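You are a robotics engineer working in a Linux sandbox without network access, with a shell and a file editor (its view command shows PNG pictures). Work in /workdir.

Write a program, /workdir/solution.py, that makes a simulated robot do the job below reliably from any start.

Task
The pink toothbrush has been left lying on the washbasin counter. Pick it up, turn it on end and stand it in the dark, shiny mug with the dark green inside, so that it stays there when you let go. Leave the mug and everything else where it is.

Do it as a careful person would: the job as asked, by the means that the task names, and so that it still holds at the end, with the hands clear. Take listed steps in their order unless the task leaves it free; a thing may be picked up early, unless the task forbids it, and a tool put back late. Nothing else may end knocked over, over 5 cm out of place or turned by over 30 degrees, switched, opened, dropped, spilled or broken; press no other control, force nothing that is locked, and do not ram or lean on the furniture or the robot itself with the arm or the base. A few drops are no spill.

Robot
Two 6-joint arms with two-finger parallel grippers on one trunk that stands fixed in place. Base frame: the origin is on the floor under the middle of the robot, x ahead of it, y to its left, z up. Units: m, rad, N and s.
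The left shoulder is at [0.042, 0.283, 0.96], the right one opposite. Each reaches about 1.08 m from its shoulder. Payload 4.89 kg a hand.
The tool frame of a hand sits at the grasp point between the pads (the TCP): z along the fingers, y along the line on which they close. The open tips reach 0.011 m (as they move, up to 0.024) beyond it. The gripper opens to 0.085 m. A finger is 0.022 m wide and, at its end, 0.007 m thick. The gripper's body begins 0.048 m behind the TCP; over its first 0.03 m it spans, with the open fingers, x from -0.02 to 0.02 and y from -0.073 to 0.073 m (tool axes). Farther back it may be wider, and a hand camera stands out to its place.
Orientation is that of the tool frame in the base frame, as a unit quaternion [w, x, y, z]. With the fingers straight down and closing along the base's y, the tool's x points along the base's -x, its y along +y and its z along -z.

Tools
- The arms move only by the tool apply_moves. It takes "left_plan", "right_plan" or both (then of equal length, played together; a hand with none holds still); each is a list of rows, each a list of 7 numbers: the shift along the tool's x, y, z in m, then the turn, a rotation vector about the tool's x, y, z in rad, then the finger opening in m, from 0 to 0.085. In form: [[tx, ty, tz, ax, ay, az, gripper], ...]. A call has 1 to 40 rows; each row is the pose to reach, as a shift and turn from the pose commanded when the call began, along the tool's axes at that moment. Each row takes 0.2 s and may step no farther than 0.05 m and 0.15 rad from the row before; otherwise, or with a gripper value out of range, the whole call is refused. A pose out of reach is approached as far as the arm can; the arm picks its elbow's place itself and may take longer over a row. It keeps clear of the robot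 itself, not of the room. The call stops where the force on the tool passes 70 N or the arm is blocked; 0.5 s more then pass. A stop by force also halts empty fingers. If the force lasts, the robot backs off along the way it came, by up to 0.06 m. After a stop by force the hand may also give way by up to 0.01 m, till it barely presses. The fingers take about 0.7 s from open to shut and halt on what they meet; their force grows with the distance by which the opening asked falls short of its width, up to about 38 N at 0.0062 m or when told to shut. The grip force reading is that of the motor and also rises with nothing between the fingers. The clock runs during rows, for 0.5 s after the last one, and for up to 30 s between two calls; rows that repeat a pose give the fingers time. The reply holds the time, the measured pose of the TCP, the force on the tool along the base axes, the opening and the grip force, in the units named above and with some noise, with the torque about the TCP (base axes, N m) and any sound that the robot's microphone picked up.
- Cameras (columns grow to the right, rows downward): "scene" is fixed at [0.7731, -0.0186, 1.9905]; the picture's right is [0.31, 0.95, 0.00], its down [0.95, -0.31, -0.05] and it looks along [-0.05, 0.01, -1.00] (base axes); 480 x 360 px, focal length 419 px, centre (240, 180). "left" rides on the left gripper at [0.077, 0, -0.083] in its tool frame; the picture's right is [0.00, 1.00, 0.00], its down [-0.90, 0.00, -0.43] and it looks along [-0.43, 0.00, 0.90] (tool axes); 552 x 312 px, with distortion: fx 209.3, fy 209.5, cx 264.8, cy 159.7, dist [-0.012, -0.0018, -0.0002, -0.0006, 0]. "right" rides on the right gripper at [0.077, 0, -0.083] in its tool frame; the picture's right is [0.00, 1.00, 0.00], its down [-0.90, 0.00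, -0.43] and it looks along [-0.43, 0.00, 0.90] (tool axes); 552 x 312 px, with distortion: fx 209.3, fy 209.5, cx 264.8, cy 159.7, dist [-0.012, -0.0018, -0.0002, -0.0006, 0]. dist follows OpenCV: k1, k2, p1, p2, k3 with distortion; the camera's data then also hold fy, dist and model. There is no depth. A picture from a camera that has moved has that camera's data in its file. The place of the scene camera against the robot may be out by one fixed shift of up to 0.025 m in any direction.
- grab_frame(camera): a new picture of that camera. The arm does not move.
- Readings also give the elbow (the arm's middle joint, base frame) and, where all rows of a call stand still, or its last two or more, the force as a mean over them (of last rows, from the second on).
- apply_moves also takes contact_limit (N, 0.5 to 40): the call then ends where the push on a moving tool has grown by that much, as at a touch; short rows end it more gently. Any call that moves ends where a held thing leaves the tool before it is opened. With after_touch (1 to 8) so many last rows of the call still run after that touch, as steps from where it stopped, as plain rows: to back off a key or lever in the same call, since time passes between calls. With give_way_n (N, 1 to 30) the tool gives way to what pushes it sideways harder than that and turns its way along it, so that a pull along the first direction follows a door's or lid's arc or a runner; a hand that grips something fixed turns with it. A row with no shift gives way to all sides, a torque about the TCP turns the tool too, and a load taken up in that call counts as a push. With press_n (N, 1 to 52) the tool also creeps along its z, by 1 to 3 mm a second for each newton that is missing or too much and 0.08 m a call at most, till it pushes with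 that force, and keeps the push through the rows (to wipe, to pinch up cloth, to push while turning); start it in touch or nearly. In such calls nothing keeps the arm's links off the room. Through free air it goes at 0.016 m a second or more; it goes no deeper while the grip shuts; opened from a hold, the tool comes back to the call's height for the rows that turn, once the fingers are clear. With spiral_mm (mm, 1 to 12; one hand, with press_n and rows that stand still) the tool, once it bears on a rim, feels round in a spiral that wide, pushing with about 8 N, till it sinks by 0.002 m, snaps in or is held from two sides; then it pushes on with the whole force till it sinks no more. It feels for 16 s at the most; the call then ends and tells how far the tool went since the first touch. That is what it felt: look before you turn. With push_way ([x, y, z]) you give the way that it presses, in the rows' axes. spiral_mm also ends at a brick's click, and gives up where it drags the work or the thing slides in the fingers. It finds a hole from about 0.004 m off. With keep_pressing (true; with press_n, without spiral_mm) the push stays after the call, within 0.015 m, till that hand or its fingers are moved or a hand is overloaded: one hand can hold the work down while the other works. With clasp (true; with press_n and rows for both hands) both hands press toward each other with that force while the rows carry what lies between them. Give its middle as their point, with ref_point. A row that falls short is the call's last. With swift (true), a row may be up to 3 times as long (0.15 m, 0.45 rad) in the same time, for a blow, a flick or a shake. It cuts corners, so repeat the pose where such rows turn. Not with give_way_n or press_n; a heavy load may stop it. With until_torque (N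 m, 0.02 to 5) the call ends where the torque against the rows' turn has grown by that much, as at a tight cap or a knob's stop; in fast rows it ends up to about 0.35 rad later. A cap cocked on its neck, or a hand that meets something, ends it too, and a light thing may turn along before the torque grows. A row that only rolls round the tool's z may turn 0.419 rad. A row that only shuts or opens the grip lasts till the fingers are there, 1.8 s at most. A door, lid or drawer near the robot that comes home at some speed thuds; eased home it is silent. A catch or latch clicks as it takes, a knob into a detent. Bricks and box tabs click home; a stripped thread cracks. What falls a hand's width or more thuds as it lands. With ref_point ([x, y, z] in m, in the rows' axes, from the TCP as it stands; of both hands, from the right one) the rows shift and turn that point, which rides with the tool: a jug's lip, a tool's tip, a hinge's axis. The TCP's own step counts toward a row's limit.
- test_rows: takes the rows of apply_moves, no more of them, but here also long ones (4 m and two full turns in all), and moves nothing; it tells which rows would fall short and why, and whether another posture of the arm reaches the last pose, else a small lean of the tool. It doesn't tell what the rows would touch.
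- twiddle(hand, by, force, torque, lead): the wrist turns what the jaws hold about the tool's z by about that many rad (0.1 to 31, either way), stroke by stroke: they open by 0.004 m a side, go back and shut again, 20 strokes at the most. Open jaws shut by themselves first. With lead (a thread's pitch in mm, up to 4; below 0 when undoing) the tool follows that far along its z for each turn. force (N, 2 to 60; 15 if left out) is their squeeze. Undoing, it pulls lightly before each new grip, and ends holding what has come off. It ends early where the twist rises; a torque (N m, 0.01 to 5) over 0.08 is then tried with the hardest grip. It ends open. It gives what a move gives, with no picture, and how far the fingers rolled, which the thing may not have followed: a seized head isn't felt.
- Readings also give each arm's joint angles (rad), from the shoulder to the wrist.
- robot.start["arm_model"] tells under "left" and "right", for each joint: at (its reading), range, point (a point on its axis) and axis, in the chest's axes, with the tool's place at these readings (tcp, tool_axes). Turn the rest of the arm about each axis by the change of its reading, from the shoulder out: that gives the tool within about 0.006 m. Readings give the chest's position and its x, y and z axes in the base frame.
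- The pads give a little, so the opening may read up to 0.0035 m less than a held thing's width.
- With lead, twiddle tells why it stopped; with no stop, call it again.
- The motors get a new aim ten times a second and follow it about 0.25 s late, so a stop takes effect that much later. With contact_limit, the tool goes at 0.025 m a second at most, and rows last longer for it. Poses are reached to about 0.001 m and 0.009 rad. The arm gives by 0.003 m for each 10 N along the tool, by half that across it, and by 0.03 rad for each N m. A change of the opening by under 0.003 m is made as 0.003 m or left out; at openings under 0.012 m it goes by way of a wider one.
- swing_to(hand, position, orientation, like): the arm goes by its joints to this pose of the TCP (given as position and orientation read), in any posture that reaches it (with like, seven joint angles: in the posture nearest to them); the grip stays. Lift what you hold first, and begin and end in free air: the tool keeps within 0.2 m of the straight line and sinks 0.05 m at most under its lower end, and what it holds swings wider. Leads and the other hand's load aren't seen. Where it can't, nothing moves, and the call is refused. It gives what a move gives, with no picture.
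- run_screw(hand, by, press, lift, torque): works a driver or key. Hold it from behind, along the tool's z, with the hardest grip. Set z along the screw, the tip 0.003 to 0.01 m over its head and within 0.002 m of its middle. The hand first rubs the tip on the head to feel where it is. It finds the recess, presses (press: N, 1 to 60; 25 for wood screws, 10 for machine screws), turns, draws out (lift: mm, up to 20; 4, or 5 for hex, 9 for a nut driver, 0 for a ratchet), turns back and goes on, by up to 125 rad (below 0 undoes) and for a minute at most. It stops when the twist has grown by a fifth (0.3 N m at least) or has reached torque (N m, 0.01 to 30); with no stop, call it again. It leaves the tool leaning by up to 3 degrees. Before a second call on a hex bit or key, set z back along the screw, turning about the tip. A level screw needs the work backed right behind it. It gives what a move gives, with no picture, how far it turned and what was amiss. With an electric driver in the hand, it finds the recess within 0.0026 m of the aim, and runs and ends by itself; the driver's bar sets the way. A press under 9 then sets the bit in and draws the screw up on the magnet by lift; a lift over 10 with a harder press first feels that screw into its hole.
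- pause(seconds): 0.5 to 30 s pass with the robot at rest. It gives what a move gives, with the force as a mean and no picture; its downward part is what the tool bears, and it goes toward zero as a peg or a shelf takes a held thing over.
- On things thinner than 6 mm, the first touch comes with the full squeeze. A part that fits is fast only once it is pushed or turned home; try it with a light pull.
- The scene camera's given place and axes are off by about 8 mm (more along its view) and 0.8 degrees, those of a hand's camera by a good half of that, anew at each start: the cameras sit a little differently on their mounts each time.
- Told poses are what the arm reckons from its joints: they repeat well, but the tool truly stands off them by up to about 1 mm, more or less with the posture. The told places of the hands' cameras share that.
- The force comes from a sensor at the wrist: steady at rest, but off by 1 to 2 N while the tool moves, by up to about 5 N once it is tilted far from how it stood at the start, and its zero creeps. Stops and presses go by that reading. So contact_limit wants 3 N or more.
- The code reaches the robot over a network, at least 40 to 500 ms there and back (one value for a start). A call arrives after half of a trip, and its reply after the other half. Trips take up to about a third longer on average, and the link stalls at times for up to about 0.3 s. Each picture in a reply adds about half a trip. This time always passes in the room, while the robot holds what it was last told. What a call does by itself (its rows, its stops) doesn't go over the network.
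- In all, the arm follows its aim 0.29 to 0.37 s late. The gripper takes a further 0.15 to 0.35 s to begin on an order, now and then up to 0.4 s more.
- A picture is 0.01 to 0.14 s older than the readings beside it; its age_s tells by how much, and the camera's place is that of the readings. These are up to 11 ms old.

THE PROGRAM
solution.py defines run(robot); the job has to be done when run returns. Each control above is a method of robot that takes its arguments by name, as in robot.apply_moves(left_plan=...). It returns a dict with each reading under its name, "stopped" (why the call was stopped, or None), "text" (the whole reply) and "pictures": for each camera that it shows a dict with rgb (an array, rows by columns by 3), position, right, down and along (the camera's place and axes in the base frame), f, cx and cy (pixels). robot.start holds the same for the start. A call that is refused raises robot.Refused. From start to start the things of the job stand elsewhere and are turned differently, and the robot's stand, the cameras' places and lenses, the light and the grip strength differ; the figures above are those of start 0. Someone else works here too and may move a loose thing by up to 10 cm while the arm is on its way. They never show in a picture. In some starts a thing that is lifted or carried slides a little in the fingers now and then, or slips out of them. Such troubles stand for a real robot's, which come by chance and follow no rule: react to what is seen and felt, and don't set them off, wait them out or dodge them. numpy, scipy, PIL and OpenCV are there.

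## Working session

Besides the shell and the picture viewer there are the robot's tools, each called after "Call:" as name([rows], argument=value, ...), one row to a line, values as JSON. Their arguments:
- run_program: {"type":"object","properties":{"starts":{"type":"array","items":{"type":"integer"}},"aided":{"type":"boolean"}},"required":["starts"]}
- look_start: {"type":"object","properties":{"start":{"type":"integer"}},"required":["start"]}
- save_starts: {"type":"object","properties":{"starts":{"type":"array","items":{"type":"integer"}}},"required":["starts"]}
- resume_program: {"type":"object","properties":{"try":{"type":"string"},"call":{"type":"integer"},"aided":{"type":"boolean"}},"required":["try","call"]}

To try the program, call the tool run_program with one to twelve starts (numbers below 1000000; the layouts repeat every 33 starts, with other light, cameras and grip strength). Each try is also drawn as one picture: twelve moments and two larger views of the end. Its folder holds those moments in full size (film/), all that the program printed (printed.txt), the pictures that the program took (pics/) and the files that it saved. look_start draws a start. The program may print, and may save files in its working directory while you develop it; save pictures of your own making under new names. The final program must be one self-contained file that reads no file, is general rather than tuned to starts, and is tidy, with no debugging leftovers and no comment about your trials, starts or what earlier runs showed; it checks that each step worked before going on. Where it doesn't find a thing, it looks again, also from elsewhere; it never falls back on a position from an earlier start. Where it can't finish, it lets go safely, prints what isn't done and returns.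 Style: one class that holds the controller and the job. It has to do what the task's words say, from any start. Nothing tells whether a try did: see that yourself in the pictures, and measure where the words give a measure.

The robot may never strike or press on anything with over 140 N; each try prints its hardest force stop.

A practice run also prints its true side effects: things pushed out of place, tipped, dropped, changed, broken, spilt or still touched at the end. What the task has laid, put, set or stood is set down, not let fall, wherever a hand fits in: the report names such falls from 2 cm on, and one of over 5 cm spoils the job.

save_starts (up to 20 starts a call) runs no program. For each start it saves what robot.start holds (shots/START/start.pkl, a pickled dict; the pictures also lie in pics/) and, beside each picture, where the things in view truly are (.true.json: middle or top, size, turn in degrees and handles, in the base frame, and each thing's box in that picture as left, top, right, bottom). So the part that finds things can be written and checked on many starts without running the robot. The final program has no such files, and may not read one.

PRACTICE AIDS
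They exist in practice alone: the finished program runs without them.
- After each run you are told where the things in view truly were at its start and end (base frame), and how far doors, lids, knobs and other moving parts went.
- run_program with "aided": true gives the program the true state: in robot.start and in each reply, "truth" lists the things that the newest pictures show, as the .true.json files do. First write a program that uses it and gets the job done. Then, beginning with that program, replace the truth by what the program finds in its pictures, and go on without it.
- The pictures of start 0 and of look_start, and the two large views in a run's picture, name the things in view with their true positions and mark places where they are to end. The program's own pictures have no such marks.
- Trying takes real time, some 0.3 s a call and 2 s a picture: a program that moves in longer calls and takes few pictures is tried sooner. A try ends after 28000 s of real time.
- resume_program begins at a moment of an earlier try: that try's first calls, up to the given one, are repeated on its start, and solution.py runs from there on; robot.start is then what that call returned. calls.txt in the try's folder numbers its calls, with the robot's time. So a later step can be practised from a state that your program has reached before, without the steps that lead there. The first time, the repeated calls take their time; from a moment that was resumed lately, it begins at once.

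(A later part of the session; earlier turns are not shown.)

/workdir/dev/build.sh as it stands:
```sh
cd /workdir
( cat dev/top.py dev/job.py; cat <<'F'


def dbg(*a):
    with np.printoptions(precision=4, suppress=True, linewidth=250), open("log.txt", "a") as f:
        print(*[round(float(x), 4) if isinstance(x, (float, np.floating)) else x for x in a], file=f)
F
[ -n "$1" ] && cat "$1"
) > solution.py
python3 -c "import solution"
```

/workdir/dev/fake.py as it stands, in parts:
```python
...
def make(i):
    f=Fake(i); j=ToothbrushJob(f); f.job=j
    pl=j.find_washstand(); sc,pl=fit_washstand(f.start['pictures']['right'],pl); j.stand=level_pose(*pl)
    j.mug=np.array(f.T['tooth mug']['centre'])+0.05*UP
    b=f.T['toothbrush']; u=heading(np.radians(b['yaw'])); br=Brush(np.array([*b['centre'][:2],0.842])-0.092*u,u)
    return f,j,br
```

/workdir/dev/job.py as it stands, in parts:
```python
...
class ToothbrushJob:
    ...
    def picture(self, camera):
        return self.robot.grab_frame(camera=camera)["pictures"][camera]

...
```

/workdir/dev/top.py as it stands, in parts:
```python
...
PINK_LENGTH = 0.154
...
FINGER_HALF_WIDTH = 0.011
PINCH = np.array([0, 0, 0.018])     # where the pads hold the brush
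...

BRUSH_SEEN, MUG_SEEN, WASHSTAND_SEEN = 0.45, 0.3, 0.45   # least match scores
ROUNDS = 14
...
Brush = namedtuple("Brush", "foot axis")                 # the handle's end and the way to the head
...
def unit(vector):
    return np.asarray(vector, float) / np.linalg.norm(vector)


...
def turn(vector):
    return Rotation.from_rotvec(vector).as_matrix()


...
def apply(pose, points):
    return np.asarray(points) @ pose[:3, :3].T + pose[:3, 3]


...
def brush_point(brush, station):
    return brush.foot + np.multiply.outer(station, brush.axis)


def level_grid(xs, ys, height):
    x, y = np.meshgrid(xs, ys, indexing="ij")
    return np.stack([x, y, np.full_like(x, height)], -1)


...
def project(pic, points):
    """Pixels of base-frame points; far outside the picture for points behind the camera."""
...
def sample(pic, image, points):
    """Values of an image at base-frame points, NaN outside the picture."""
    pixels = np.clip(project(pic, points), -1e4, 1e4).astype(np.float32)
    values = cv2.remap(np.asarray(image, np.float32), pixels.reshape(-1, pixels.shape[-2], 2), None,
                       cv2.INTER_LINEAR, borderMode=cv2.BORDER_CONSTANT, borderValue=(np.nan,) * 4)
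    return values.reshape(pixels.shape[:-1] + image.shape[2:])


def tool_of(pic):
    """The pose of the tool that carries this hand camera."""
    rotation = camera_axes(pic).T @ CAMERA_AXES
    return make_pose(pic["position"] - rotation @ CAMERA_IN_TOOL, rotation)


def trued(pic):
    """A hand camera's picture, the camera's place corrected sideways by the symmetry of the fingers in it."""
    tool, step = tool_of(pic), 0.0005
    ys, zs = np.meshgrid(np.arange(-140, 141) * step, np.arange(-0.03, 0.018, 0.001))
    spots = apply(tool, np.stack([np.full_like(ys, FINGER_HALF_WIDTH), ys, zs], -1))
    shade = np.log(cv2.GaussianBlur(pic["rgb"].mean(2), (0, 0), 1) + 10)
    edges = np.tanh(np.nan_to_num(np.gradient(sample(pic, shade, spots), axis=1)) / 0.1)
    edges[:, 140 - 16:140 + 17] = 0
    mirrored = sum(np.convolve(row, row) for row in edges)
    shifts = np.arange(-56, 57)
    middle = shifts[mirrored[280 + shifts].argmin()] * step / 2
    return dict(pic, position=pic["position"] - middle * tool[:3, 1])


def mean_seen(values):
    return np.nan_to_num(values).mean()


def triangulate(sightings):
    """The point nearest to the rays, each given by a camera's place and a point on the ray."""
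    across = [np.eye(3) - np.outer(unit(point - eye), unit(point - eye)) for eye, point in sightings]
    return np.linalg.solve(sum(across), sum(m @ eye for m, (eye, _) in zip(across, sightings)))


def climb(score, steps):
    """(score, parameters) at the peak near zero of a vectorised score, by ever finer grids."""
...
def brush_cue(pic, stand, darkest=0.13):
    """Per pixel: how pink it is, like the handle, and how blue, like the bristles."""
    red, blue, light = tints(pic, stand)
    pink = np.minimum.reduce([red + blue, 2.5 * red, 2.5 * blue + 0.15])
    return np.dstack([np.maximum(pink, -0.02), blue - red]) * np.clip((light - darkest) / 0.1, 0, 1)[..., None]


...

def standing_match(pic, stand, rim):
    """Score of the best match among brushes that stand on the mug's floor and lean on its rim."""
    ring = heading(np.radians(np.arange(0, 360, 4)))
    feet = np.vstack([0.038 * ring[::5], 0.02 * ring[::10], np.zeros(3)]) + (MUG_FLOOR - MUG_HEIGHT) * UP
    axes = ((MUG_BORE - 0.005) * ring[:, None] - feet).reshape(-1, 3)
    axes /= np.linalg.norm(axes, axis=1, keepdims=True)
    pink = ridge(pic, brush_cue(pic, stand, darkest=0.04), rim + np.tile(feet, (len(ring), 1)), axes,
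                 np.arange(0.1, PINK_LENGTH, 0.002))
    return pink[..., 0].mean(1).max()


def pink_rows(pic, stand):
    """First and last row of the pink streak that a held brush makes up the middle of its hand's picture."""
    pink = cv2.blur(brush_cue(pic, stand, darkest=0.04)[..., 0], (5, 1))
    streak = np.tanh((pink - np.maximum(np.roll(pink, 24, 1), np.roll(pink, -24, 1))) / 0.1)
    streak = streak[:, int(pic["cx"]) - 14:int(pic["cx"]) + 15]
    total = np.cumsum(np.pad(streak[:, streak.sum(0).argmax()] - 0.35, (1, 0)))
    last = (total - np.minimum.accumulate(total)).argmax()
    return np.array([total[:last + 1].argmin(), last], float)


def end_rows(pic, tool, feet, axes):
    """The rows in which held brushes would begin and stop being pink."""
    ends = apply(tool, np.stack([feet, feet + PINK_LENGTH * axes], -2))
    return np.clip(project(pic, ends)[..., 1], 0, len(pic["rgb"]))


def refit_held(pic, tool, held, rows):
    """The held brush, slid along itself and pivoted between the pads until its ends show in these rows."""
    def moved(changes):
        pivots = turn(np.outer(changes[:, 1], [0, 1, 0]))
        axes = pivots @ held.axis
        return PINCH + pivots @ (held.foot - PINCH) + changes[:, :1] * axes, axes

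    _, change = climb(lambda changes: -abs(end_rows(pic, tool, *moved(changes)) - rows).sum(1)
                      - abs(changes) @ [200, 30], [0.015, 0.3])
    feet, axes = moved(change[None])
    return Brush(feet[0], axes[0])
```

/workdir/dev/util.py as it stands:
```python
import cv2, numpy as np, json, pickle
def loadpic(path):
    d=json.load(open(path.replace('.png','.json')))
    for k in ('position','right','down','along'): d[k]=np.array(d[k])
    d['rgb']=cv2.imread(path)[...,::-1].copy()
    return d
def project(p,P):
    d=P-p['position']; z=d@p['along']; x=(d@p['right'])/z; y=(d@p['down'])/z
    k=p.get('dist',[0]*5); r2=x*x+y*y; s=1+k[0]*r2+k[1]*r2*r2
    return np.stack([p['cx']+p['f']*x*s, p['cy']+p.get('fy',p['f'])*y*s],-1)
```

```bash
cd /workdir && python3 - <<'E'
p='dev/top.py'; s=open(p).read()
old=s[s.index("def trued(pic):"):s.index("def mean_seen(")]
s=s.replace(old,'''def side_error(pic):
    """How far along the tool's y a hand camera seems to see the line about which its fingers are symmetric."""
    step, reach, most = 0.0005, 140, 56
    ys, zs = np.meshgrid(np.arange(-reach, reach + 1) * step, np.arange(-0.03, 0.018, 0.001))
    spots = apply(tool_of(pic), np.stack([np.full_like(ys, FINGER_HALF_WIDTH), ys, zs], -1))
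    shade = np.log(cv2.GaussianBlur(pic["rgb"].mean(2), (0, 0), 1) + 10)
    edges = np.tanh(np.nan_to_num(np.gradient(sample(pic, shade, spots), axis=1)) / 0.1) * (abs(ys) > 0.008)
    mirrored = sum(np.convolve(row, row) for row in edges)[2 * reach - most:2 * reach + most + 1]
    return (mirrored.argmin() - most) * step / 2


''')
s=s.replace('''def triangulate(sightings):
    """The point nearest to the rays, each given by a camera's place and a point on the ray."""
    across = [np.eye(3) - np.outer(unit(point - eye), unit(point - eye)) for eye, point in sightings]
    return np.linalg.solve(sum(across), sum(m @ eye for m, (eye, _) in zip(across, sightings)))
''','''def triangulate(eyes, points):
    """The point nearest to the rays from the eyes through the points."""
    across = [np.eye(3) - np.outer(unit(point - eye), unit(point - eye)) for eye, point in zip(eyes, points)]
    return np.linalg.solve(sum(across), sum(matrix @ eye for matrix, eye in zip(across, eyes)))
''')
s=s.replace('''def level_grid(''','''def pink_ends(brush):
    return brush_point(brush, np.array([0, PINK_LENGTH]))


def brush_through(foot, neck):
    axis = unit(neck - foot)
    return Brush((foot + neck - PINK_LENGTH * axis) / 2, axis)


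def level_grid(''')
s=s.replace('''def standing_match(''','''def at_heights(pic, brush, heights):
    """A sighted brush, the ends of its pink part moved along their rays to the heights they are known to have."""
    rays = pink_ends(brush) - pic["position"]
    return brush_through(*(pic["position"] + rays * ((heights - pic["position"][2]) / rays[:, 2])[:, None]))


def standing_match(''')
old=s[s.index("def pink_rows("):]
s=s.replace(old,'''def pink_rows(pic, stand):
    """First and last row of the pink streak that a held brush makes up the middle of its hand's picture."""
    pink = cv2.blur(brush_cue(pic, stand, darkest=0.04)[..., 0], (5, 1))
    streaks = pink - np.maximum(np.roll(pink, 24, 1), np.roll(pink, -24, 1))
    streaks = streaks[:, int(pic["cx"]) - 18:int(pic["cx"]) + 19]
    streak = streaks[:, streaks.sum(0).argmax()]
    evidence = np.clip(streak / max(0.25 * np.percentile(streak, 75), 0.03) - 1, -0.5, 1)
    total = np.cumsum(np.pad(evidence, (1, 0)))
    last = (total - np.minimum.accumulate(total)).argmax()
    return np.array([total[:last + 1].argmin(), last])


def end_rows(pic, feet, axes):
    """The rows in which held brushes would begin and stop being pink."""
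    ends = apply(tool_of(pic), np.stack([feet, feet + PINK_LENGTH * axes], -2))
    return np.clip(project(pic, ends)[..., 1], 0, len(pic["rgb"]))


def refit_held(pic, held, rows):
    """The held brush, slid along itself and pivoted between the pads until its ends show in these rows."""
    def moved(changes):
        pivots = turn(np.outer(changes[:, 1], [0, 1, 0]))
        axes = pivots @ held.axis
        return PINCH + pivots @ (held.foot - PINCH) + changes[:, :1] * axes, axes

    _, change = climb(lambda changes: -abs(end_rows(pic, *moved(changes)) - rows) @ [1, 0.5]
                      - abs(changes) @ [200, 30], [0.015, 0.3])
    feet, axes = moved(change[None])
    return Brush(feet[0], axes[0])
''')
s=s.replace("BRUSH_SEEN, MUG_SEEN, WASHSTAND_SEEN = 0.45, 0.3, 0.45   # least match scores","BRUSH_SEEN, STANDING_SEEN, MUG_SEEN, WASHSTAND_SEEN = 0.5, 0.5, 0.3, 0.4   # least match scores")
open(p,'w').write(s)
E
bash dev/build.sh
cat > dev/t14.py <<'E'
import sys,glob; sys.path.insert(0,'/workdir/dev')
from fake import *
from util import loadpic
import re
S.dbg=lambda *a:None
for run in sys.argv[1:]:
    i=int(run.split('start')[1])%33; f,j,br=make(i); o=[]
    for fn in sorted(glob.glob(run+f'/pics/*t.png'))[2:]:
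        pic=loadpic(fn); r=pink_rows(pic,j.stand)
        o.append('%d-%d'%tuple(r) if r[1]-r[0]>30 else '.')
    print(run[5:],' '.join(o))
E
python3 dev/t14.py runs/004* runs/005_start2 runs/006*
```

```text
004_start9 . . 42-195 30-259 29-258 30-258 28-256 23-248 24-247 50-248 162-249 95-164 . .
005_start2 . . . . 57-220 52-285 53-285 52-286 55-221 24-187 16-263 16-263 16-264 17-263 17-262 17-263 55-263 173-266 134-169 . .
006_start0 . . 2-192 55-278 55-279 55-279 55-279 57-218 39-187 36-255 36-256 32-248 29-244 28-244 38-243 176-245 132-171 . 92-127
006_start1 . . . 68-282 68-282 69-280 69-283 66-220 39-185 35-251 35-251 36-253 36-254 36-254 49-253 175-255 134-171 . .
006_start10 . . 60-221 55-284 55-284 52-282 52-282 55-211 40-189 34-244 65-253 40-191 34-248 33-224 35-256 32-253 32-253 46-252 174-262 132-169 . .
006_start11 . . . . 36-191 27-251 27-251 29-251 29-251 29-251 54-251 172-253 140-180 . . 74-142
006_start12 . . . 57-295 58-295 61-296 60-296 60-226 35-195 20-261 19-261 22-262 20-263 20-263 44-263 168-263 130-165 . . .
006_start14 . . 50-198 38-252 38-252 35-247 32-242 31-245 50-242 174-241 132-171 . . .
006_start3 . . 63-219 53-271 53-276 54-276 54-276 56-216 40-187 38-256 38-256 . .
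006_start4 . . 57-220 . 4-192 4-192 57-219 47-284 47-283 41-281 41-280 49-216 39-189 30-254 30-253 28-250 21-242 21-242 39-241 162-243 123-160 . .
006_start5 . . 35-159 25-251 25-246 27-255 27-249 27-249 57-261 178-262 133-174 . .
006_start6 . . 27-186 39-249 20-249 19-248 19-249 19-249 47-249 147-247 146-191 . .
006_start7 . . 35-206 35-207 20-132 20-258 11-255 14-258 9-260 9-260 41-259 180-260 131-177 . 103-138 .
006_start8 . . 41-214 54-286 55-285 54-286 54-286 56-220 . . 40-192 32-258 32-259 33-258 33-258 33-258 53-258 180-260 135-215 . . .
```

```bash
cd /workdir && wc -l dev/top.py dev/job.py && cat dev/top.py
```

```text
  602 dev/top.py
  502 dev/job.py
 1104 total
"""Stands the pink toothbrush, handle down, in the mug on the washbasin counter."""
import itertools
from collections import namedtuple

import cv2
import numpy as np
from scipy.optimize import minimize
from scipy.spatial import cKDTree
from scipy.spatial.transform import Rotation, Slerp

UP = np.array([0.0, 0.0, 1.0])
HANDS = ("left", "right")

# The washstand's measures in its own frame: the origin is on the floor under the middle of the
# basin, x points to the mirror, y along the counter to the side wall. Its place is found by sight.
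COUNTER_TOP = 0.837
COUNTER_X = (-0.215, 0.185)
COUNTER_Y = (-0.415, 0.395)
BASIN_RADII = np.array([0.175, 0.232])
BASIN_LIP = 0.012
BOWL_MIDDLE = np.array([-0.027, 0.0])
BOWL_RADII = np.array([0.125, 0.205])
BOWL_DEPTH = 0.125
KEEP_OUT = np.array([                               # lower and upper corners
    [[0.200, -2.00, 0], [0.500, 1.00, 3.00]],       # mirror wall
    [[-1.50, 0.415, 0], [0.500, 1.00, 3.00]],       # side wall
    [[0.180, -0.42, 0], [0.300, 0.42, 1.02]],       # back ledge with the vials
    [[-0.215, 0.39, 0], [0.200, 0.42, 0.90]],       # side ledge
    [[0.015, -0.03, 0.885], [0.19, 0.035, 0.975]],  # tap
    [[0.100, -0.03, 0], [0.190, 0.125, 0.89]],      # tap's foot and soap
    [[0.085, -0.40, 0], [0.175, -0.24, 0.885]],     # dish
    [[-0.035, 0.23, 0], [0.030, 0.29, 0.96]],       # clear jar
    [[-0.020, 0.28, 0], [0.190, 0.40, 1.00]],       # bottles
    [[0.105, 0.17, 0], [0.190, 0.40, 1.01]],        # bottle and tray
    [[0.060, -0.95, 0], [0.250, -0.59, 1.13]],      # cleaners on the cistern
    [[-0.050, -0.95, 0], [0.250, -0.47, 0.88]],     # cistern and raised toilet lid
])

TRUNK = np.array([                                  # the robot's own, in the base frame
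    [[-0.10, -0.55, 0], [0.18, 0.55, 0.82]],
    [[-0.10, -0.05, 0], [0.12, 0.05, 2.00]],
    [[-0.02, 0.34, 0], [0.14, 0.50, 1.03]],
    [[-0.02, -0.50, 0], [0.14, -0.34, 1.03]],
])

BRUSH_LENGTH = 0.184
PINK_LENGTH = 0.154
BRUSH_PROFILE = ([0, 0.055, 0.11, 0.154], [0.004, 0.007, 0.006, 0.0025])  # half width along the handle
BRUSH_AXIS_HEIGHT = 0.005
BRUSH_BALANCE = 0.08      # from the handle's end
NECK_GRIP = 0.128         # leaves the fingers above the rim when the brush stands in the mug
MUG_RADIUS = 0.047
MUG_BORE = 0.0435
MUG_HEIGHT = 0.100
MUG_FLOOR = 0.008
LEAN = np.radians(17)     # of the standing brush, toward the hand

FINGER_REACH = 0.024      # of the nearly shut finger tips beyond the TCP
FINGER_HALF_WIDTH = 0.011
PINCH = np.array([0, 0, 0.018])     # where the pads hold the brush
WIDE, AJAR, SHUT = 0.085, 0.034, 0.0
CAMERA_IN_TOOL = np.array([0.077, 0, -0.083])
CAMERA_PITCH = np.arctan2(0.43, 0.903)
CAMERA_AXES = np.array([[0, 1, 0], [-np.cos(CAMERA_PITCH), 0, -np.sin(CAMERA_PITCH)],
                        [-np.sin(CAMERA_PITCH), 0, np.cos(CAMERA_PITCH)]])
WRIST_TO_TCP = 0.242
STAND_OFF = 0.07
LIFT = 0.03
HOVER = MUG_HEIGHT + 0.03
EMPTY_GAP = 0.002
SNUG, PATH_MARGIN, ENOUGH_ROOM = 0.008, 0.025, 0.035

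BRUSH_SEEN, STANDING_SEEN, MUG_SEEN, WASHSTAND_SEEN = 0.5, 0.5, 0.3, 0.4   # least match scores
ROUNDS = 14

Arm = namedtuple("Arm", "used at limits points axes tool")
Brush = namedtuple("Brush", "foot axis")                 # the handle's end and the way to the head
Grip = namedtuple("Grip", "station pitch roll skew camera_side")


class Setback(Exception):
    """A step did not work out; the job is taken up again from what is then seen."""


# ---------------------------------------------------------------- geometry

def unit(vector):
    return np.asarray(vector, float) / np.linalg.norm(vector)


def reject(vector, axis):
    return vector - (vector @ axis) * axis


def turn(vector):
    return Rotation.from_rotvec(vector).as_matrix()


def turn_between(start, end):
    return Rotation.from_matrix(start[:3, :3].T @ end[:3, :3]).as_rotvec()


def angle_about(axis, start, end):
    start, end = reject(start, axis), reject(end, axis)
    return np.arctan2(np.cross(start, end) @ axis, start @ end)


def heading(yaw):
    return np.stack([np.cos(yaw), np.sin(yaw), np.zeros_like(yaw)], -1)


def make_pose(position, rotation):
    pose = np.eye(4)
    pose[:3, :3], pose[:3, 3] = rotation, position
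    return pose


def level_pose(x, y, yaw):
    return make_pose([x, y, 0], turn(yaw * UP))


def axes_from(z, x):
    x = unit(reject(x, z))
    return np.column_stack([x, np.cross(z, x), z])


def shifted(pose, shift):
    return make_pose(pose[:3, 3] + shift, pose[:3, :3])


def backed_off(pose, distance):
    return shifted(pose, -distance * pose[:3, 2])


def apply(pose, points):
    return np.asarray(points) @ pose[:3, :3].T + pose[:3, 3]


def carried(pose, brush):
    return Brush(apply(pose, brush.foot), pose[:3, :3] @ brush.axis)


def brush_point(brush, station):
    return brush.foot + np.multiply.outer(station, brush.axis)


def pink_ends(brush):
    return brush_point(brush, np.array([0, PINK_LENGTH]))


def brush_through(foot, neck):
    axis = unit(neck - foot)
    return Brush((foot + neck - PINK_LENGTH * axis) / 2, axis)


def level_grid(xs, ys, height):
    x, y = np.meshgrid(xs, ys, indexing="ij")
    return np.stack([x, y, np.full_like(x, height)], -1)


def bowl_radius(spots):
    """Below 1 for washstand-frame points over the bowl."""
    return np.linalg.norm((spots[..., :2] - BOWL_MIDDLE) / BOWL_RADII, axis=-1)


def basin_radius(spots):
    """Below 1 for washstand-frame points over the basin, lip included."""
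    return np.linalg.norm(spots[..., :2] / BASIN_RADII, axis=-1)


def support_height(spots):
    """Height of the counter or of the bowl under washstand-frame points."""
    return COUNTER_TOP - BOWL_DEPTH * (1 - np.minimum(bowl_radius(spots), 1) ** 2.5)


def basin_surface():
    spots = level_grid(np.arange(-0.18, 0.18, 0.006), np.arange(-0.24, 0.24, 0.006), 0).reshape(-1, 3)
    spots = spots[basin_radius(spots) < 0.98]
    spots[:, 2] = support_height(spots) + BASIN_LIP * np.minimum(bowl_radius(spots), 1) ** 4
    return cKDTree(spots)


def box_distance(boxes, points):
    beyond = np.maximum(boxes[:, None, 0] - points, points - boxes[:, None, 1])
    return np.linalg.norm(np.maximum(beyond, 0), axis=-1).min(0)


def sphere_gap(some, others):
    return (np.linalg.norm(some[:, None, :3] - others[:, :3], axis=-1) - some[:, 3:] - others[:, 3]).min()


def spaced(poses, shift_step, turn_step):
    """Evenly spaced poses along a path, without its first."""
    lengths = [max(np.linalg.norm(b[:3, 3] - a[:3, 3]) / shift_step, np.linalg.norm(turn_between(a, b)) / turn_step)
               for a, b in zip(poses, poses[1:])]
    marks = np.cumsum(np.maximum([0] + lengths, 1e-6))
    at = np.linspace(marks[0], marks[-1], int(np.ceil(marks[-1])) + 1)[1:]
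    poses = np.array(poses)
    positions = np.column_stack([np.interp(at, marks, poses[:, i, 3]) for i in range(3)])
    rotations = Slerp(marks, Rotation.from_matrix(poses[:, :3, :3]))(at).as_matrix()
    return [make_pose(*pair) for pair in zip(positions, rotations)]


# ---------------------------------------------------------------- the arms

def read_arm(model, chest):
    used = [i for i, axis in enumerate(model["axis"]) if np.any(axis)]
    axes = np.array([chest[:3, :3] @ unit(model["axis"][i]) for i in used])
    tool = make_pose(model["tcp"], Rotation.from_matrix(np.transpose(model["tool_axes"])).as_matrix())
    return Arm(used, np.array(model["at"])[used], np.array(model["range"])[used],
               apply(chest, np.array(model["point"])[used]), axes, chest @ tool)


def forward(arm, joints):
    """The tool's pose, and a point and the direction of each joint's axis."""
    motion, points, axes = np.eye(4), [], []
    for rotation, point, axis in zip(turn(arm.axes * (joints - arm.at)[:, None]), arm.points, arm.axes):
        points.append(apply(motion, point))
        axes.append(motion[:3, :3] @ axis)
        motion = motion @ make_pose(point - rotation @ point, rotation)
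    return motion @ arm.tool, np.array(points), np.array(axes)


def inverse(arm, pose):
    """Joint angles for a tool pose with the elbow up and the wrist unflipped, or None."""
    base, shoulder, elbow, wrist = arm.points[:4]
    normal, tool_x, tool_z = arm.axes[1], arm.tool[:3, 0], arm.tool[:3, 2]
    centre_at_rest, centre = backed_off(arm.tool, WRIST_TO_TCP)[:3, 3], backed_off(pose, WRIST_TO_TCP)[:3, 3]
    offset, spoke = (centre_at_rest - base) @ normal, reject(centre - base, arm.axes[0])
    if np.linalg.norm(spoke) < abs(offset) + 0.03:
        return None
    outward = unit(reject(reject(centre_at_rest - base, arm.axes[0]), normal))
    swing = angle_about(arm.axes[0], offset * normal + np.sqrt(spoke @ spoke - offset ** 2) * outward, spoke)
    unswing = turn(-swing * arm.axes[0])
    centre, x, z = base + unswing @ (centre - base), unswing @ pose[:3, 0], unswing @ pose[:3, 2]
    if abs(z @ normal) > 0.9:
        return None
    pitch = angle_about(normal, tool_z, z)
    pitched = turn(pitch * normal)
    span = reject(centre + pitched @ (wrist - centre_at_rest) - shoulder, normal)
    upper, fore = reject(elbow - shoulder, normal), reject(wrist - elbow, normal)
    a, b, c = np.linalg.norm([upper, fore, span], axis=1)
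    if not abs(a - b) < c < a + b:
        return None
    raised = np.sign(angle_about(normal, upper + fore, upper)) * np.arccos((a * a + c * c - b * b) / (2 * a * c))
    new_upper = turn(raised * normal) @ span * a / c
    lift, reach = angle_about(normal, upper, new_upper), angle_about(normal, fore, span - new_upper)
    sway = angle_about(arm.axes[4], tool_z, pitched.T @ z)
    roll = angle_about(arm.axes[5], tool_x, turn(-sway * arm.axes[4]) @ pitched.T @ x)
    in_plane = np.array([lift, reach - lift, pitch - reach]) * np.sign(arm.axes[1:4] @ normal)
    middle = arm.limits.mean(1)
    joints = (arm.at + [swing, *in_plane, sway, roll] - middle + np.pi) % (2 * np.pi) + middle - np.pi
    return joints if joint_slack(arm, joints) > 0.11 else None


def joint_slack(arm, joints):
    return np.minimum(joints - arm.limits[:, 0], arm.limits[:, 1] - joints).min()


def hand_spheres(opening):
    """Rows of x, y, z, radius in the tool frame; the first eight are the fingers' pads."""
    half = opening / 2
    pads = [[x, side * (half + 0.004), z, 0.006] for side in (-1, 1) for x in (-0.006, 0.006) for z in (0.018, 0.004)]
    links = [[0, side * y, z, radius] for side in (-1, 1)
             for y, z, radius in ((half + 0.006, -0.012, 0.013), (half + 0.012, -0.032, 0.016),
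                                  (0.034 + half / 2, -0.06, 0.019))]
    body = [[0, 0, -0.085, 0.04], [0, 0, -0.125, 0.043], [0, 0, -0.17, 0.045], [0, 0, -0.21, 0.05],
            [*(CAMERA_IN_TOOL + [0.004, 0, -0.009]), 0.03]]
    return np.array(pads + links + body)


def arm_spheres(arm, joints, in_tool):
    """Rows of x, y, z, radius: those that ride on the tool, then the links."""
    pose, points, axes = forward(arm, joints)
    centre = backed_off(pose, WRIST_TO_TCP)[:3, 3]
    elbow = points[1] + reject(points[2] - points[1], axes[1])
    links = [(points[1], elbow, 0.065, 7), (points[2], points[3], 0.055, 7),
             (points[3], points[4], 0.06, 3), (points[4], centre, 0.06, 2)]
    return np.vstack([np.column_stack([apply(pose, in_tool[:, :3]), in_tool[:, 3]])]
                     + [np.linspace([*a, radius], [*b, radius], count) for a, b, radius, count in links])


def grasp_pose(brush, grip):
    """Tool pose with the finger tips just under the brush; pitch leans the hand over the head."""
    axis = turn(grip.skew * UP) @ brush.axis
    down = turn(grip.roll * axis) @ unit(reject(-UP, axis))
    z = np.cos(grip.pitch) * down - np.sin(grip.pitch) * axis
    to_handle = unit(reject(-axis, z))
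    lowest = FINGER_REACH * z - FINGER_HALF_WIDTH * np.clip(grip.pitch / 0.25, -1, 1) * to_handle
    position = brush_point(brush, grip.station) + (BRUSH_AXIS_HEIGHT - 0.001) * down - lowest
    return make_pose(position, axes_from(z, grip.camera_side * to_handle))


def as_held(tool, brush):
    """A brush in the tool frame, as the closing fingers line it up."""
    brush = carried(np.linalg.inv(tool), brush)
    return Brush(brush.foot * [1, 0, 1], unit(brush.axis * [1, 0, 1]))


def holding_pose(held, brush, facing):
    """Tool pose that brings the held brush to a given place, the fingers pointing as near to facing as may be."""
    rotation = axes_from(brush.axis, facing) @ axes_from(held.axis, UP).T
    return make_pose(brush.foot - rotation @ held.foot, rotation)


# ---------------------------------------------------------------- cameras

def camera_axes(pic):
    return np.array([pic["right"], pic["down"], pic["along"]], float)


def project(pic, points):
    """Pixels of base-frame points; far outside the picture for points behind the camera."""
    k1, k2, p1, p2, k3 = pic.get("dist", np.zeros(5))
    local = (np.asarray(points) - pic["position"]) @ camera_axes(pic).T
    depth = np.maximum(local[..., 2], 1e-3)
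    x, y = local[..., 0] / depth, local[..., 1] / depth
    r2 = np.minimum(x * x + y * y, 3.0)
    scale = 1 + r2 * (k1 + r2 * (k2 + r2 * k3))
    u = pic["cx"] + pic["f"] * (x * scale + 2 * p1 * x * y + p2 * (r2 + 2 * x * x))
    v = pic["cy"] + pic.get("fy", pic["f"]) * (y * scale + p1 * (r2 + 2 * y * y) + 2 * p2 * x * y)
    return np.where(local[..., 2:] > 0.01, np.stack([u, v], -1), -1e4)


def sample(pic, image, points):
    """Values of an image at base-frame points, NaN outside the picture."""
    pixels = np.clip(project(pic, points), -1e4, 1e4).astype(np.float32)
    values = cv2.remap(np.asarray(image, np.float32), pixels.reshape(-1, pixels.shape[-2], 2), None,
                       cv2.INTER_LINEAR, borderMode=cv2.BORDER_CONSTANT, borderValue=(np.nan,) * 4)
    return values.reshape(pixels.shape[:-1] + image.shape[2:])


def tool_of(pic):
    """The pose of the tool that carries this hand camera."""
    rotation = camera_axes(pic).T @ CAMERA_AXES
    return make_pose(pic["position"] - rotation @ CAMERA_IN_TOOL, rotation)


def side_error(pic):
    """How far along the tool's y a hand camera seems to see the line about which its fingers are symmetric."""
    step, reach, most = 0.0005, 140, 56
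    ys, zs = np.meshgrid(np.arange(-reach, reach + 1) * step, np.arange(-0.03, 0.018, 0.001))
    spots = apply(tool_of(pic), np.stack([np.full_like(ys, FINGER_HALF_WIDTH), ys, zs], -1))
    shade = np.log(cv2.GaussianBlur(pic["rgb"].mean(2), (0, 0), 1) + 10)
    edges = np.tanh(np.nan_to_num(np.gradient(sample(pic, shade, spots), axis=1)) / 0.1) * (abs(ys) > 0.008)
    mirrored = sum(np.convolve(row, row) for row in edges)[2 * reach - most:2 * reach + most + 1]
    return (mirrored.argmin() - most) * step / 2


def mean_seen(values):
    return np.nan_to_num(values).mean()


def triangulate(eyes, points):
    """The point nearest to the rays from the eyes through the points."""
    across = [np.eye(3) - np.outer(unit(point - eye), unit(point - eye)) for eye, point in zip(eyes, points)]
    return np.linalg.solve(sum(across), sum(matrix @ eye for matrix, eye in zip(across, eyes)))


def climb(score, steps):
    """(score, parameters) at the peak near zero of a vectorised score, by ever finer grids."""
    best, steps = np.zeros(len(steps)), np.array(steps, float)
    lattice = np.array(list(itertools.product(range(-2, 3), repeat=len(steps))))
    for _ in range(6):
        trials = best + lattice * steps
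        scores = score(trials)
        best, steps = trials[scores.argmax()], steps * 0.55
    return scores.max(), best


# ---------------------------------------------------------------- finding the washstand

def washstand_cue(pic):
    """Per pixel: how bright it is, and how much bluer than the picture's bright parts."""
    rgb = cv2.GaussianBlur(pic["rgb"].astype(np.float32), (0, 0), 0.8)
    grey = rgb.mean(2)
    bright = np.clip(grey / max(np.percentile(grey, 92), 1), 0, 1)
    blue = (rgb[..., 2] - rgb[..., 0]) / (grey + 20)
    blue = np.clip((blue - np.percentile(blue[bright >= 0.7 * bright.max()], 25)) / 0.2, 0, 1)
    return np.dstack([bright, blue * np.clip(2 * bright - 0.6, 0, 1)])


def spot_washstand(pic):
    """Rough (x, y, yaw) of the washstand: a blue oval in a bright slab whose front faces the robot."""
    step = 0.0125
    grid = level_grid(np.arange(-0.6, 1.9, step), np.arange(-1.6, 1.6, step), COUNTER_TOP)
    cue = sample(pic, washstand_cue(pic), grid)
    bright, blue = np.nan_to_num(cue[..., 0] - 0.55), np.nan_to_num(cue[..., 1] - 0.4)
    span = np.arange(-40, 41) * step
    found = []
    for yaw in np.radians(np.arange(-180, 180, 5)):
        local = level_grid(span, span, 0) @ turn(yaw * UP)
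        x, y = local[..., 0], local[..., 1]
        beside = (y > COUNTER_Y[0]) & (y < COUNTER_Y[1])
        slab = beside & (x > COUNTER_X[0]) & (x < COUNTER_X[1])
        floor = beside & (x <= COUNTER_X[0]) & (x > COUNTER_X[0] - 0.12)
        basin = basin_radius(local) < 1
        score = (cv2.filter2D(blue, -1, basin / basin.sum() - (slab & ~basin) / (slab & ~basin).sum())
                 + 0.5 * cv2.filter2D(bright, -1, slab / slab.sum() - floor / floor.sum()))
        score[(grid @ heading(yaw) < -COUNTER_X[0]) | (np.hypot(grid[..., 0], grid[..., 1]) > 1.3)] = -1
        x, y, _ = grid[np.unravel_index(score.argmax(), score.shape)]
        found.append((score.max(), x, y, yaw))
    return max(found)[1:]


def fit_washstand(pic, guess):
    """(score, (x, y, yaw)), refined on the basin's outline and the counter's two free edges."""
    cue = washstand_cue(pic)
    ring = heading(np.linspace(0, 2 * np.pi, 90, endpoint=False))
    front = level_grid([COUNTER_X[0]], np.linspace(*COUNTER_Y, 45), 0)[0]
    end = level_grid(np.linspace(*COUNTER_X, 25), [COUNTER_Y[0]], 0)[:, 0]
    outline = np.vstack([ring * [*BASIN_RADII, 0], front, end]) + COUNTER_TOP * UP
    inward = np.vstack([-ring, np.tile([1, 0, 0], (len(front), 1)), np.tile([0, 1, 0], (len(end), 1))])

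    def misfit(place, reach):
        offsets = np.linspace(0.2, 1, 5)[:, None, None] * reach * inward
        pose = level_pose(*place)
        step = sample(pic, cue, apply(pose, outline + offsets)) - sample(pic, cue, apply(pose, outline - offsets))
        return -mean_seen(step[:, :len(ring), 1]) - mean_seen(step[:, len(ring):, 0])

    place = np.array(guess, float)
    for reach in (0.05, 0.015):
        simplex = place + np.vstack([np.zeros(3), np.diag([0.5, 0.5, 1.5]) * reach])
        result = minimize(misfit, place, args=(reach,), method="Nelder-Mead",
                          options={"initial_simplex": simplex, "xatol": 3e-4, "fatol": 1e-3})
        place = result.x
    return -result.fun, place


def tints(pic, stand):
    """Per pixel: log red/green, log blue/green and brightness, all relative to the bare counter."""
    rgb = cv2.GaussianBlur(pic["rgb"].astype(np.float32), (0, 0), 0.6)
    spots = level_grid(np.linspace(*COUNTER_X, 30), np.linspace(*COUNTER_Y, 60), COUNTER_TOP)
    bare = sample(pic, rgb, apply(stand, spots))[basin_radius(spots) > 1.05]
    bare = bare[np.nan_to_num(bare).mean(1) > 0.4 * np.percentile(rgb, 90)]
    if len(bare) < 10:
        bare = rgb.reshape(-1, 3)
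    white = np.median(bare[bare.mean(1) >= np.median(bare.mean(1))], axis=0)
    logs = np.log(rgb / np.maximum(white, 1) + 0.06)
    return logs[..., 0] - logs[..., 1], logs[..., 2] - logs[..., 1], np.exp(logs.mean(2))


# ---------------------------------------------------------------- finding the mug

def spot_mug(pic, stand):
    """(score, middle of the rim) of the best dark green opening of the mug's size over the counter."""
    red, blue, light = tints(pic, stand)
    green = np.minimum.reduce([-red, 0.25 + 2 * (blue - red), 0.12 - 3 * blue])
    green = np.clip(green / 0.3, 0, 1) * np.clip((0.65 - light) / 0.2, 0, 1)
    cue = green + 0.3 * np.clip((0.55 - light) / 0.2, 0, 1) * (cv2.dilate(green, np.ones((15, 15))) > 0.5)
    step = 0.003
    grid = apply(stand, level_grid(np.arange(COUNTER_X[0] - 0.1, COUNTER_X[1] + 0.06, step),
                                   np.arange(COUNTER_Y[0] - 0.06, COUNTER_Y[1] + 0.1, step),
                                   COUNTER_TOP + MUG_HEIGHT))
    span = np.arange(-21, 22) * step
    radius = np.hypot(*np.meshgrid(span, span))
    inside, around = radius < MUG_BORE, (radius > MUG_RADIUS) & (radius < MUG_RADIUS + 0.015)
    score = cv2.filter2D(np.nan_to_num(sample(pic, cue, grid)), -1, inside / inside.sum() - around / around.sum())
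    start = grid[np.unravel_index(score.argmax(), score.shape)]
    ring = heading(np.linspace(0, 2 * np.pi, 72, endpoint=False))
    offsets = np.linspace(0.0005, 0.006, 5)[:, None, None]
    sight = start - pic["position"]
    ahead = unit(reject(sight, UP))
    ways = np.array([ahead, np.cross(UP, ahead), sight / max(abs(sight[2]), 0.01)])

    def rim_contrast(changes):
        middles = (start + changes @ ways)[:, None, None]
        contrast = (sample(pic, cue, middles + (MUG_BORE - offsets) * ring)
                    - sample(pic, cue, middles + (MUG_BORE + offsets) * ring))
        return np.nan_to_num(contrast).mean((1, 2)) - 300 * changes[:, 2] ** 2

    sharpness, change = climb(rim_contrast, [0.004, 0.004, 0.002])
    return min(score.max(), sharpness), start + reject(change @ ways, UP)


# ---------------------------------------------------------------- finding the brush

def brush_cue(pic, stand, darkest=0.13):
    """Per pixel: how pink it is, like the handle, and how blue, like the bristles."""
    red, blue, light = tints(pic, stand)
    pink = np.minimum.reduce([red + blue, 2.5 * red, 2.5 * blue + 0.15])
    return np.dstack([np.maximum(pink, -0.02), blue - red]) * np.clip((light - darkest) / 0.1, 0, 1)[..., None]


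def ridge(pic, cue, feet, axes, stations):
    """How far the cue stands out from both sides, -1 to 1, at stations along supposed brushes."""
    middle = feet[:, None] + stations[:, None] * axes[:, None]
    across = np.cross(axes[:, None], middle - pic["position"])
    across /= np.linalg.norm(across, axis=-1, keepdims=True)
    pixel = np.linalg.norm(middle - pic["position"], axis=-1, keepdims=True) / pic["f"]
    half = np.interp(stations, *BRUSH_PROFILE, left=0.004, right=0.005)[:, None]

    def lanes(offsets):
        return np.mean([sample(pic, cue, middle + offset * across) for offset in offsets], 0)

    core = lanes([k * half for k in (-0.8, -0.4, 0, 0.4, 0.8)])
    sides = [lanes([side * (half + 0.001 + k * pixel) for k in (1.5, 3)]) for side in (-1, 1)]
    return np.nan_to_num(np.tanh((core - np.maximum(*sides)) / 0.1))


def handle_match(pic, cue, feet, axes, first=-0.015, last=BRUSH_LENGTH):
    """Scores of supposed brushes between two stations: pink along the handle and nowhere beyond it."""
    stations = np.arange(first, last, 0.002)
    pink = ridge(pic, cue, feet, axes, stations)[..., 0]
    handle = (stations > 0) & (stations < PINK_LENGTH)
    return (pink[:, handle].sum(1) - np.maximum(pink[:, ~handle], 0).sum(1)) / handle.sum()


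def bristle_match(pic, cue, brush):
    stations = np.arange(PINK_LENGTH + 0.004, BRUSH_LENGTH, 0.002)
    return ridge(pic, cue, brush.foot[None], brush.axis[None], stations)[..., 1].mean()


def fit_brush(pic, cue, brush):
    """(score, brush) near a guess; its slope stays, its distance follows from its apparent length."""
    middle = brush_point(brush, PINK_LENGTH / 2)
    sight = middle - pic["position"]

    def moved(change):
        axes = turn(np.outer(change[:, 2], UP)) @ brush.axis
        middles = middle + change[:, :3] * [1, 1, 0] + np.outer(change[:, 3], sight)
        return middles - axes * PINK_LENGTH / 2, axes

    score, change = climb(lambda trials: handle_match(pic, cue, *moved(trials)), [0.003, 0.003, 0.03, 0.025])
    feet, axes = moved(change[None])
    return score, Brush(feet[0], axes[0])


def spot_brush(pic, stand):
    """(score, lead over the same brush end for end, brush) of the best match on the counter or in the bowl."""
    cue = brush_cue(pic, stand)
    step = 0.003
    spots = level_grid(np.arange(COUNTER_X[0] - 0.13, COUNTER_X[1] + 0.11, step),
                       np.arange(COUNTER_Y[0] - 0.13, COUNTER_Y[1] + 0.11, step), 0)
    spots[..., 2] = support_height(spots) + BRUSH_AXIS_HEIGHT
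    on_counter = ((spots[..., :2] > [COUNTER_X[0] - 0.02, COUNTER_Y[0] - 0.02])
                  & (spots[..., :2] < [COUNTER_X[1], COUNTER_Y[1]])).all(-1)
    pink = np.tanh(np.nan_to_num(sample(pic, cue[..., 0], apply(stand, spots))) / 0.1)
    span = np.arange(-30, 31) * step
    found = []
    for yaw in np.radians(np.arange(0, 180, 4)):
        local = level_grid(span, span, 0) @ turn(yaw * UP)
        lanes = [(abs(local[..., 0]) < PINK_LENGTH / 2) & (abs(local[..., 1] - off) < 0.005)
                 for off in (0, -0.016, 0.016)]
        core, one_side, other_side = (cv2.filter2D(pink, -1, lane / lane.sum()) for lane in lanes)
        score = np.where(on_counter, core - np.maximum(one_side, other_side), -1)
        found.append((score.max(), yaw, spots[np.unravel_index(score.argmax(), score.shape)]))
    _, yaw, middle = max(found, key=lambda item: item[0])
    fits = []
    for axis in (heading(yaw), -heading(yaw)):
        score, brush = fit_brush(pic, cue, carried(stand, Brush(middle - axis * PINK_LENGTH / 2, axis)))
        fits.append((score + 0.25 * bristle_match(pic, cue, brush), brush))
    (worse, _), (score, brush) = sorted(fits, key=lambda item: item[0])
    return score, score - worse, brush


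def at_heights(pic, brush, heights):
    """A sighted brush, the ends of its pink part moved along their rays to the heights they are known to have."""
    rays = pink_ends(brush) - pic["position"]
    return brush_through(*(pic["position"] + rays * ((heights - pic["position"][2]) / rays[:, 2])[:, None]))


def standing_match(pic, stand, rim):
    """Score of the best match among brushes that stand on the mug's floor and lean on its rim."""
    ring = heading(np.radians(np.arange(0, 360, 4)))
    feet = np.vstack([0.038 * ring[::5], 0.02 * ring[::10], np.zeros(3)]) + (MUG_FLOOR - MUG_HEIGHT) * UP
    axes = ((MUG_BORE - 0.005) * ring[:, None] - feet).reshape(-1, 3)
    axes /= np.linalg.norm(axes, axis=1, keepdims=True)
    pink = ridge(pic, brush_cue(pic, stand, darkest=0.04), rim + np.tile(feet, (len(ring), 1)), axes,
                 np.arange(0.1, PINK_LENGTH, 0.002))
    return pink[..., 0].mean(1).max()


def pink_rows(pic, stand):
    """First and last row of the pink streak that a held brush makes up the middle of its hand's picture."""
    pink = cv2.blur(brush_cue(pic, stand, darkest=0.04)[..., 0], (5, 1))
    streaks = pink - np.maximum(np.roll(pink, 24, 1), np.roll(pink, -24, 1))
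    streaks = streaks[:, int(pic["cx"]) - 18:int(pic["cx"]) + 19]
    streak = streaks[:, streaks.sum(0).argmax()]
    evidence = np.clip(streak / max(0.25 * np.percentile(streak, 75), 0.03) - 1, -0.5, 1)
    total = np.cumsum(np.pad(evidence, (1, 0)))
    last = (total - np.minimum.accumulate(total)).argmax()
    return np.array([total[:last + 1].argmin(), last])


def end_rows(pic, feet, axes):
    """The rows in which held brushes would begin and stop being pink."""
    ends = apply(tool_of(pic), np.stack([feet, feet + PINK_LENGTH * axes], -2))
    return np.clip(project(pic, ends)[..., 1], 0, len(pic["rgb"]))


def refit_held(pic, held, rows):
    """The held brush, slid along itself and pivoted between the pads until its ends show in these rows."""
    def moved(changes):
        pivots = turn(np.outer(changes[:, 1], [0, 1, 0]))
        axes = pivots @ held.axis
        return PINCH + pivots @ (held.foot - PINCH) + changes[:, :1] * axes, axes

    _, change = climb(lambda changes: -abs(end_rows(pic, *moved(changes)) - rows) @ [1, 0.5]
                      - abs(changes) @ [200, 30], [0.015, 0.3])
    feet, axes = moved(change[None])
    return Brush(feet[0], axes[0])
```

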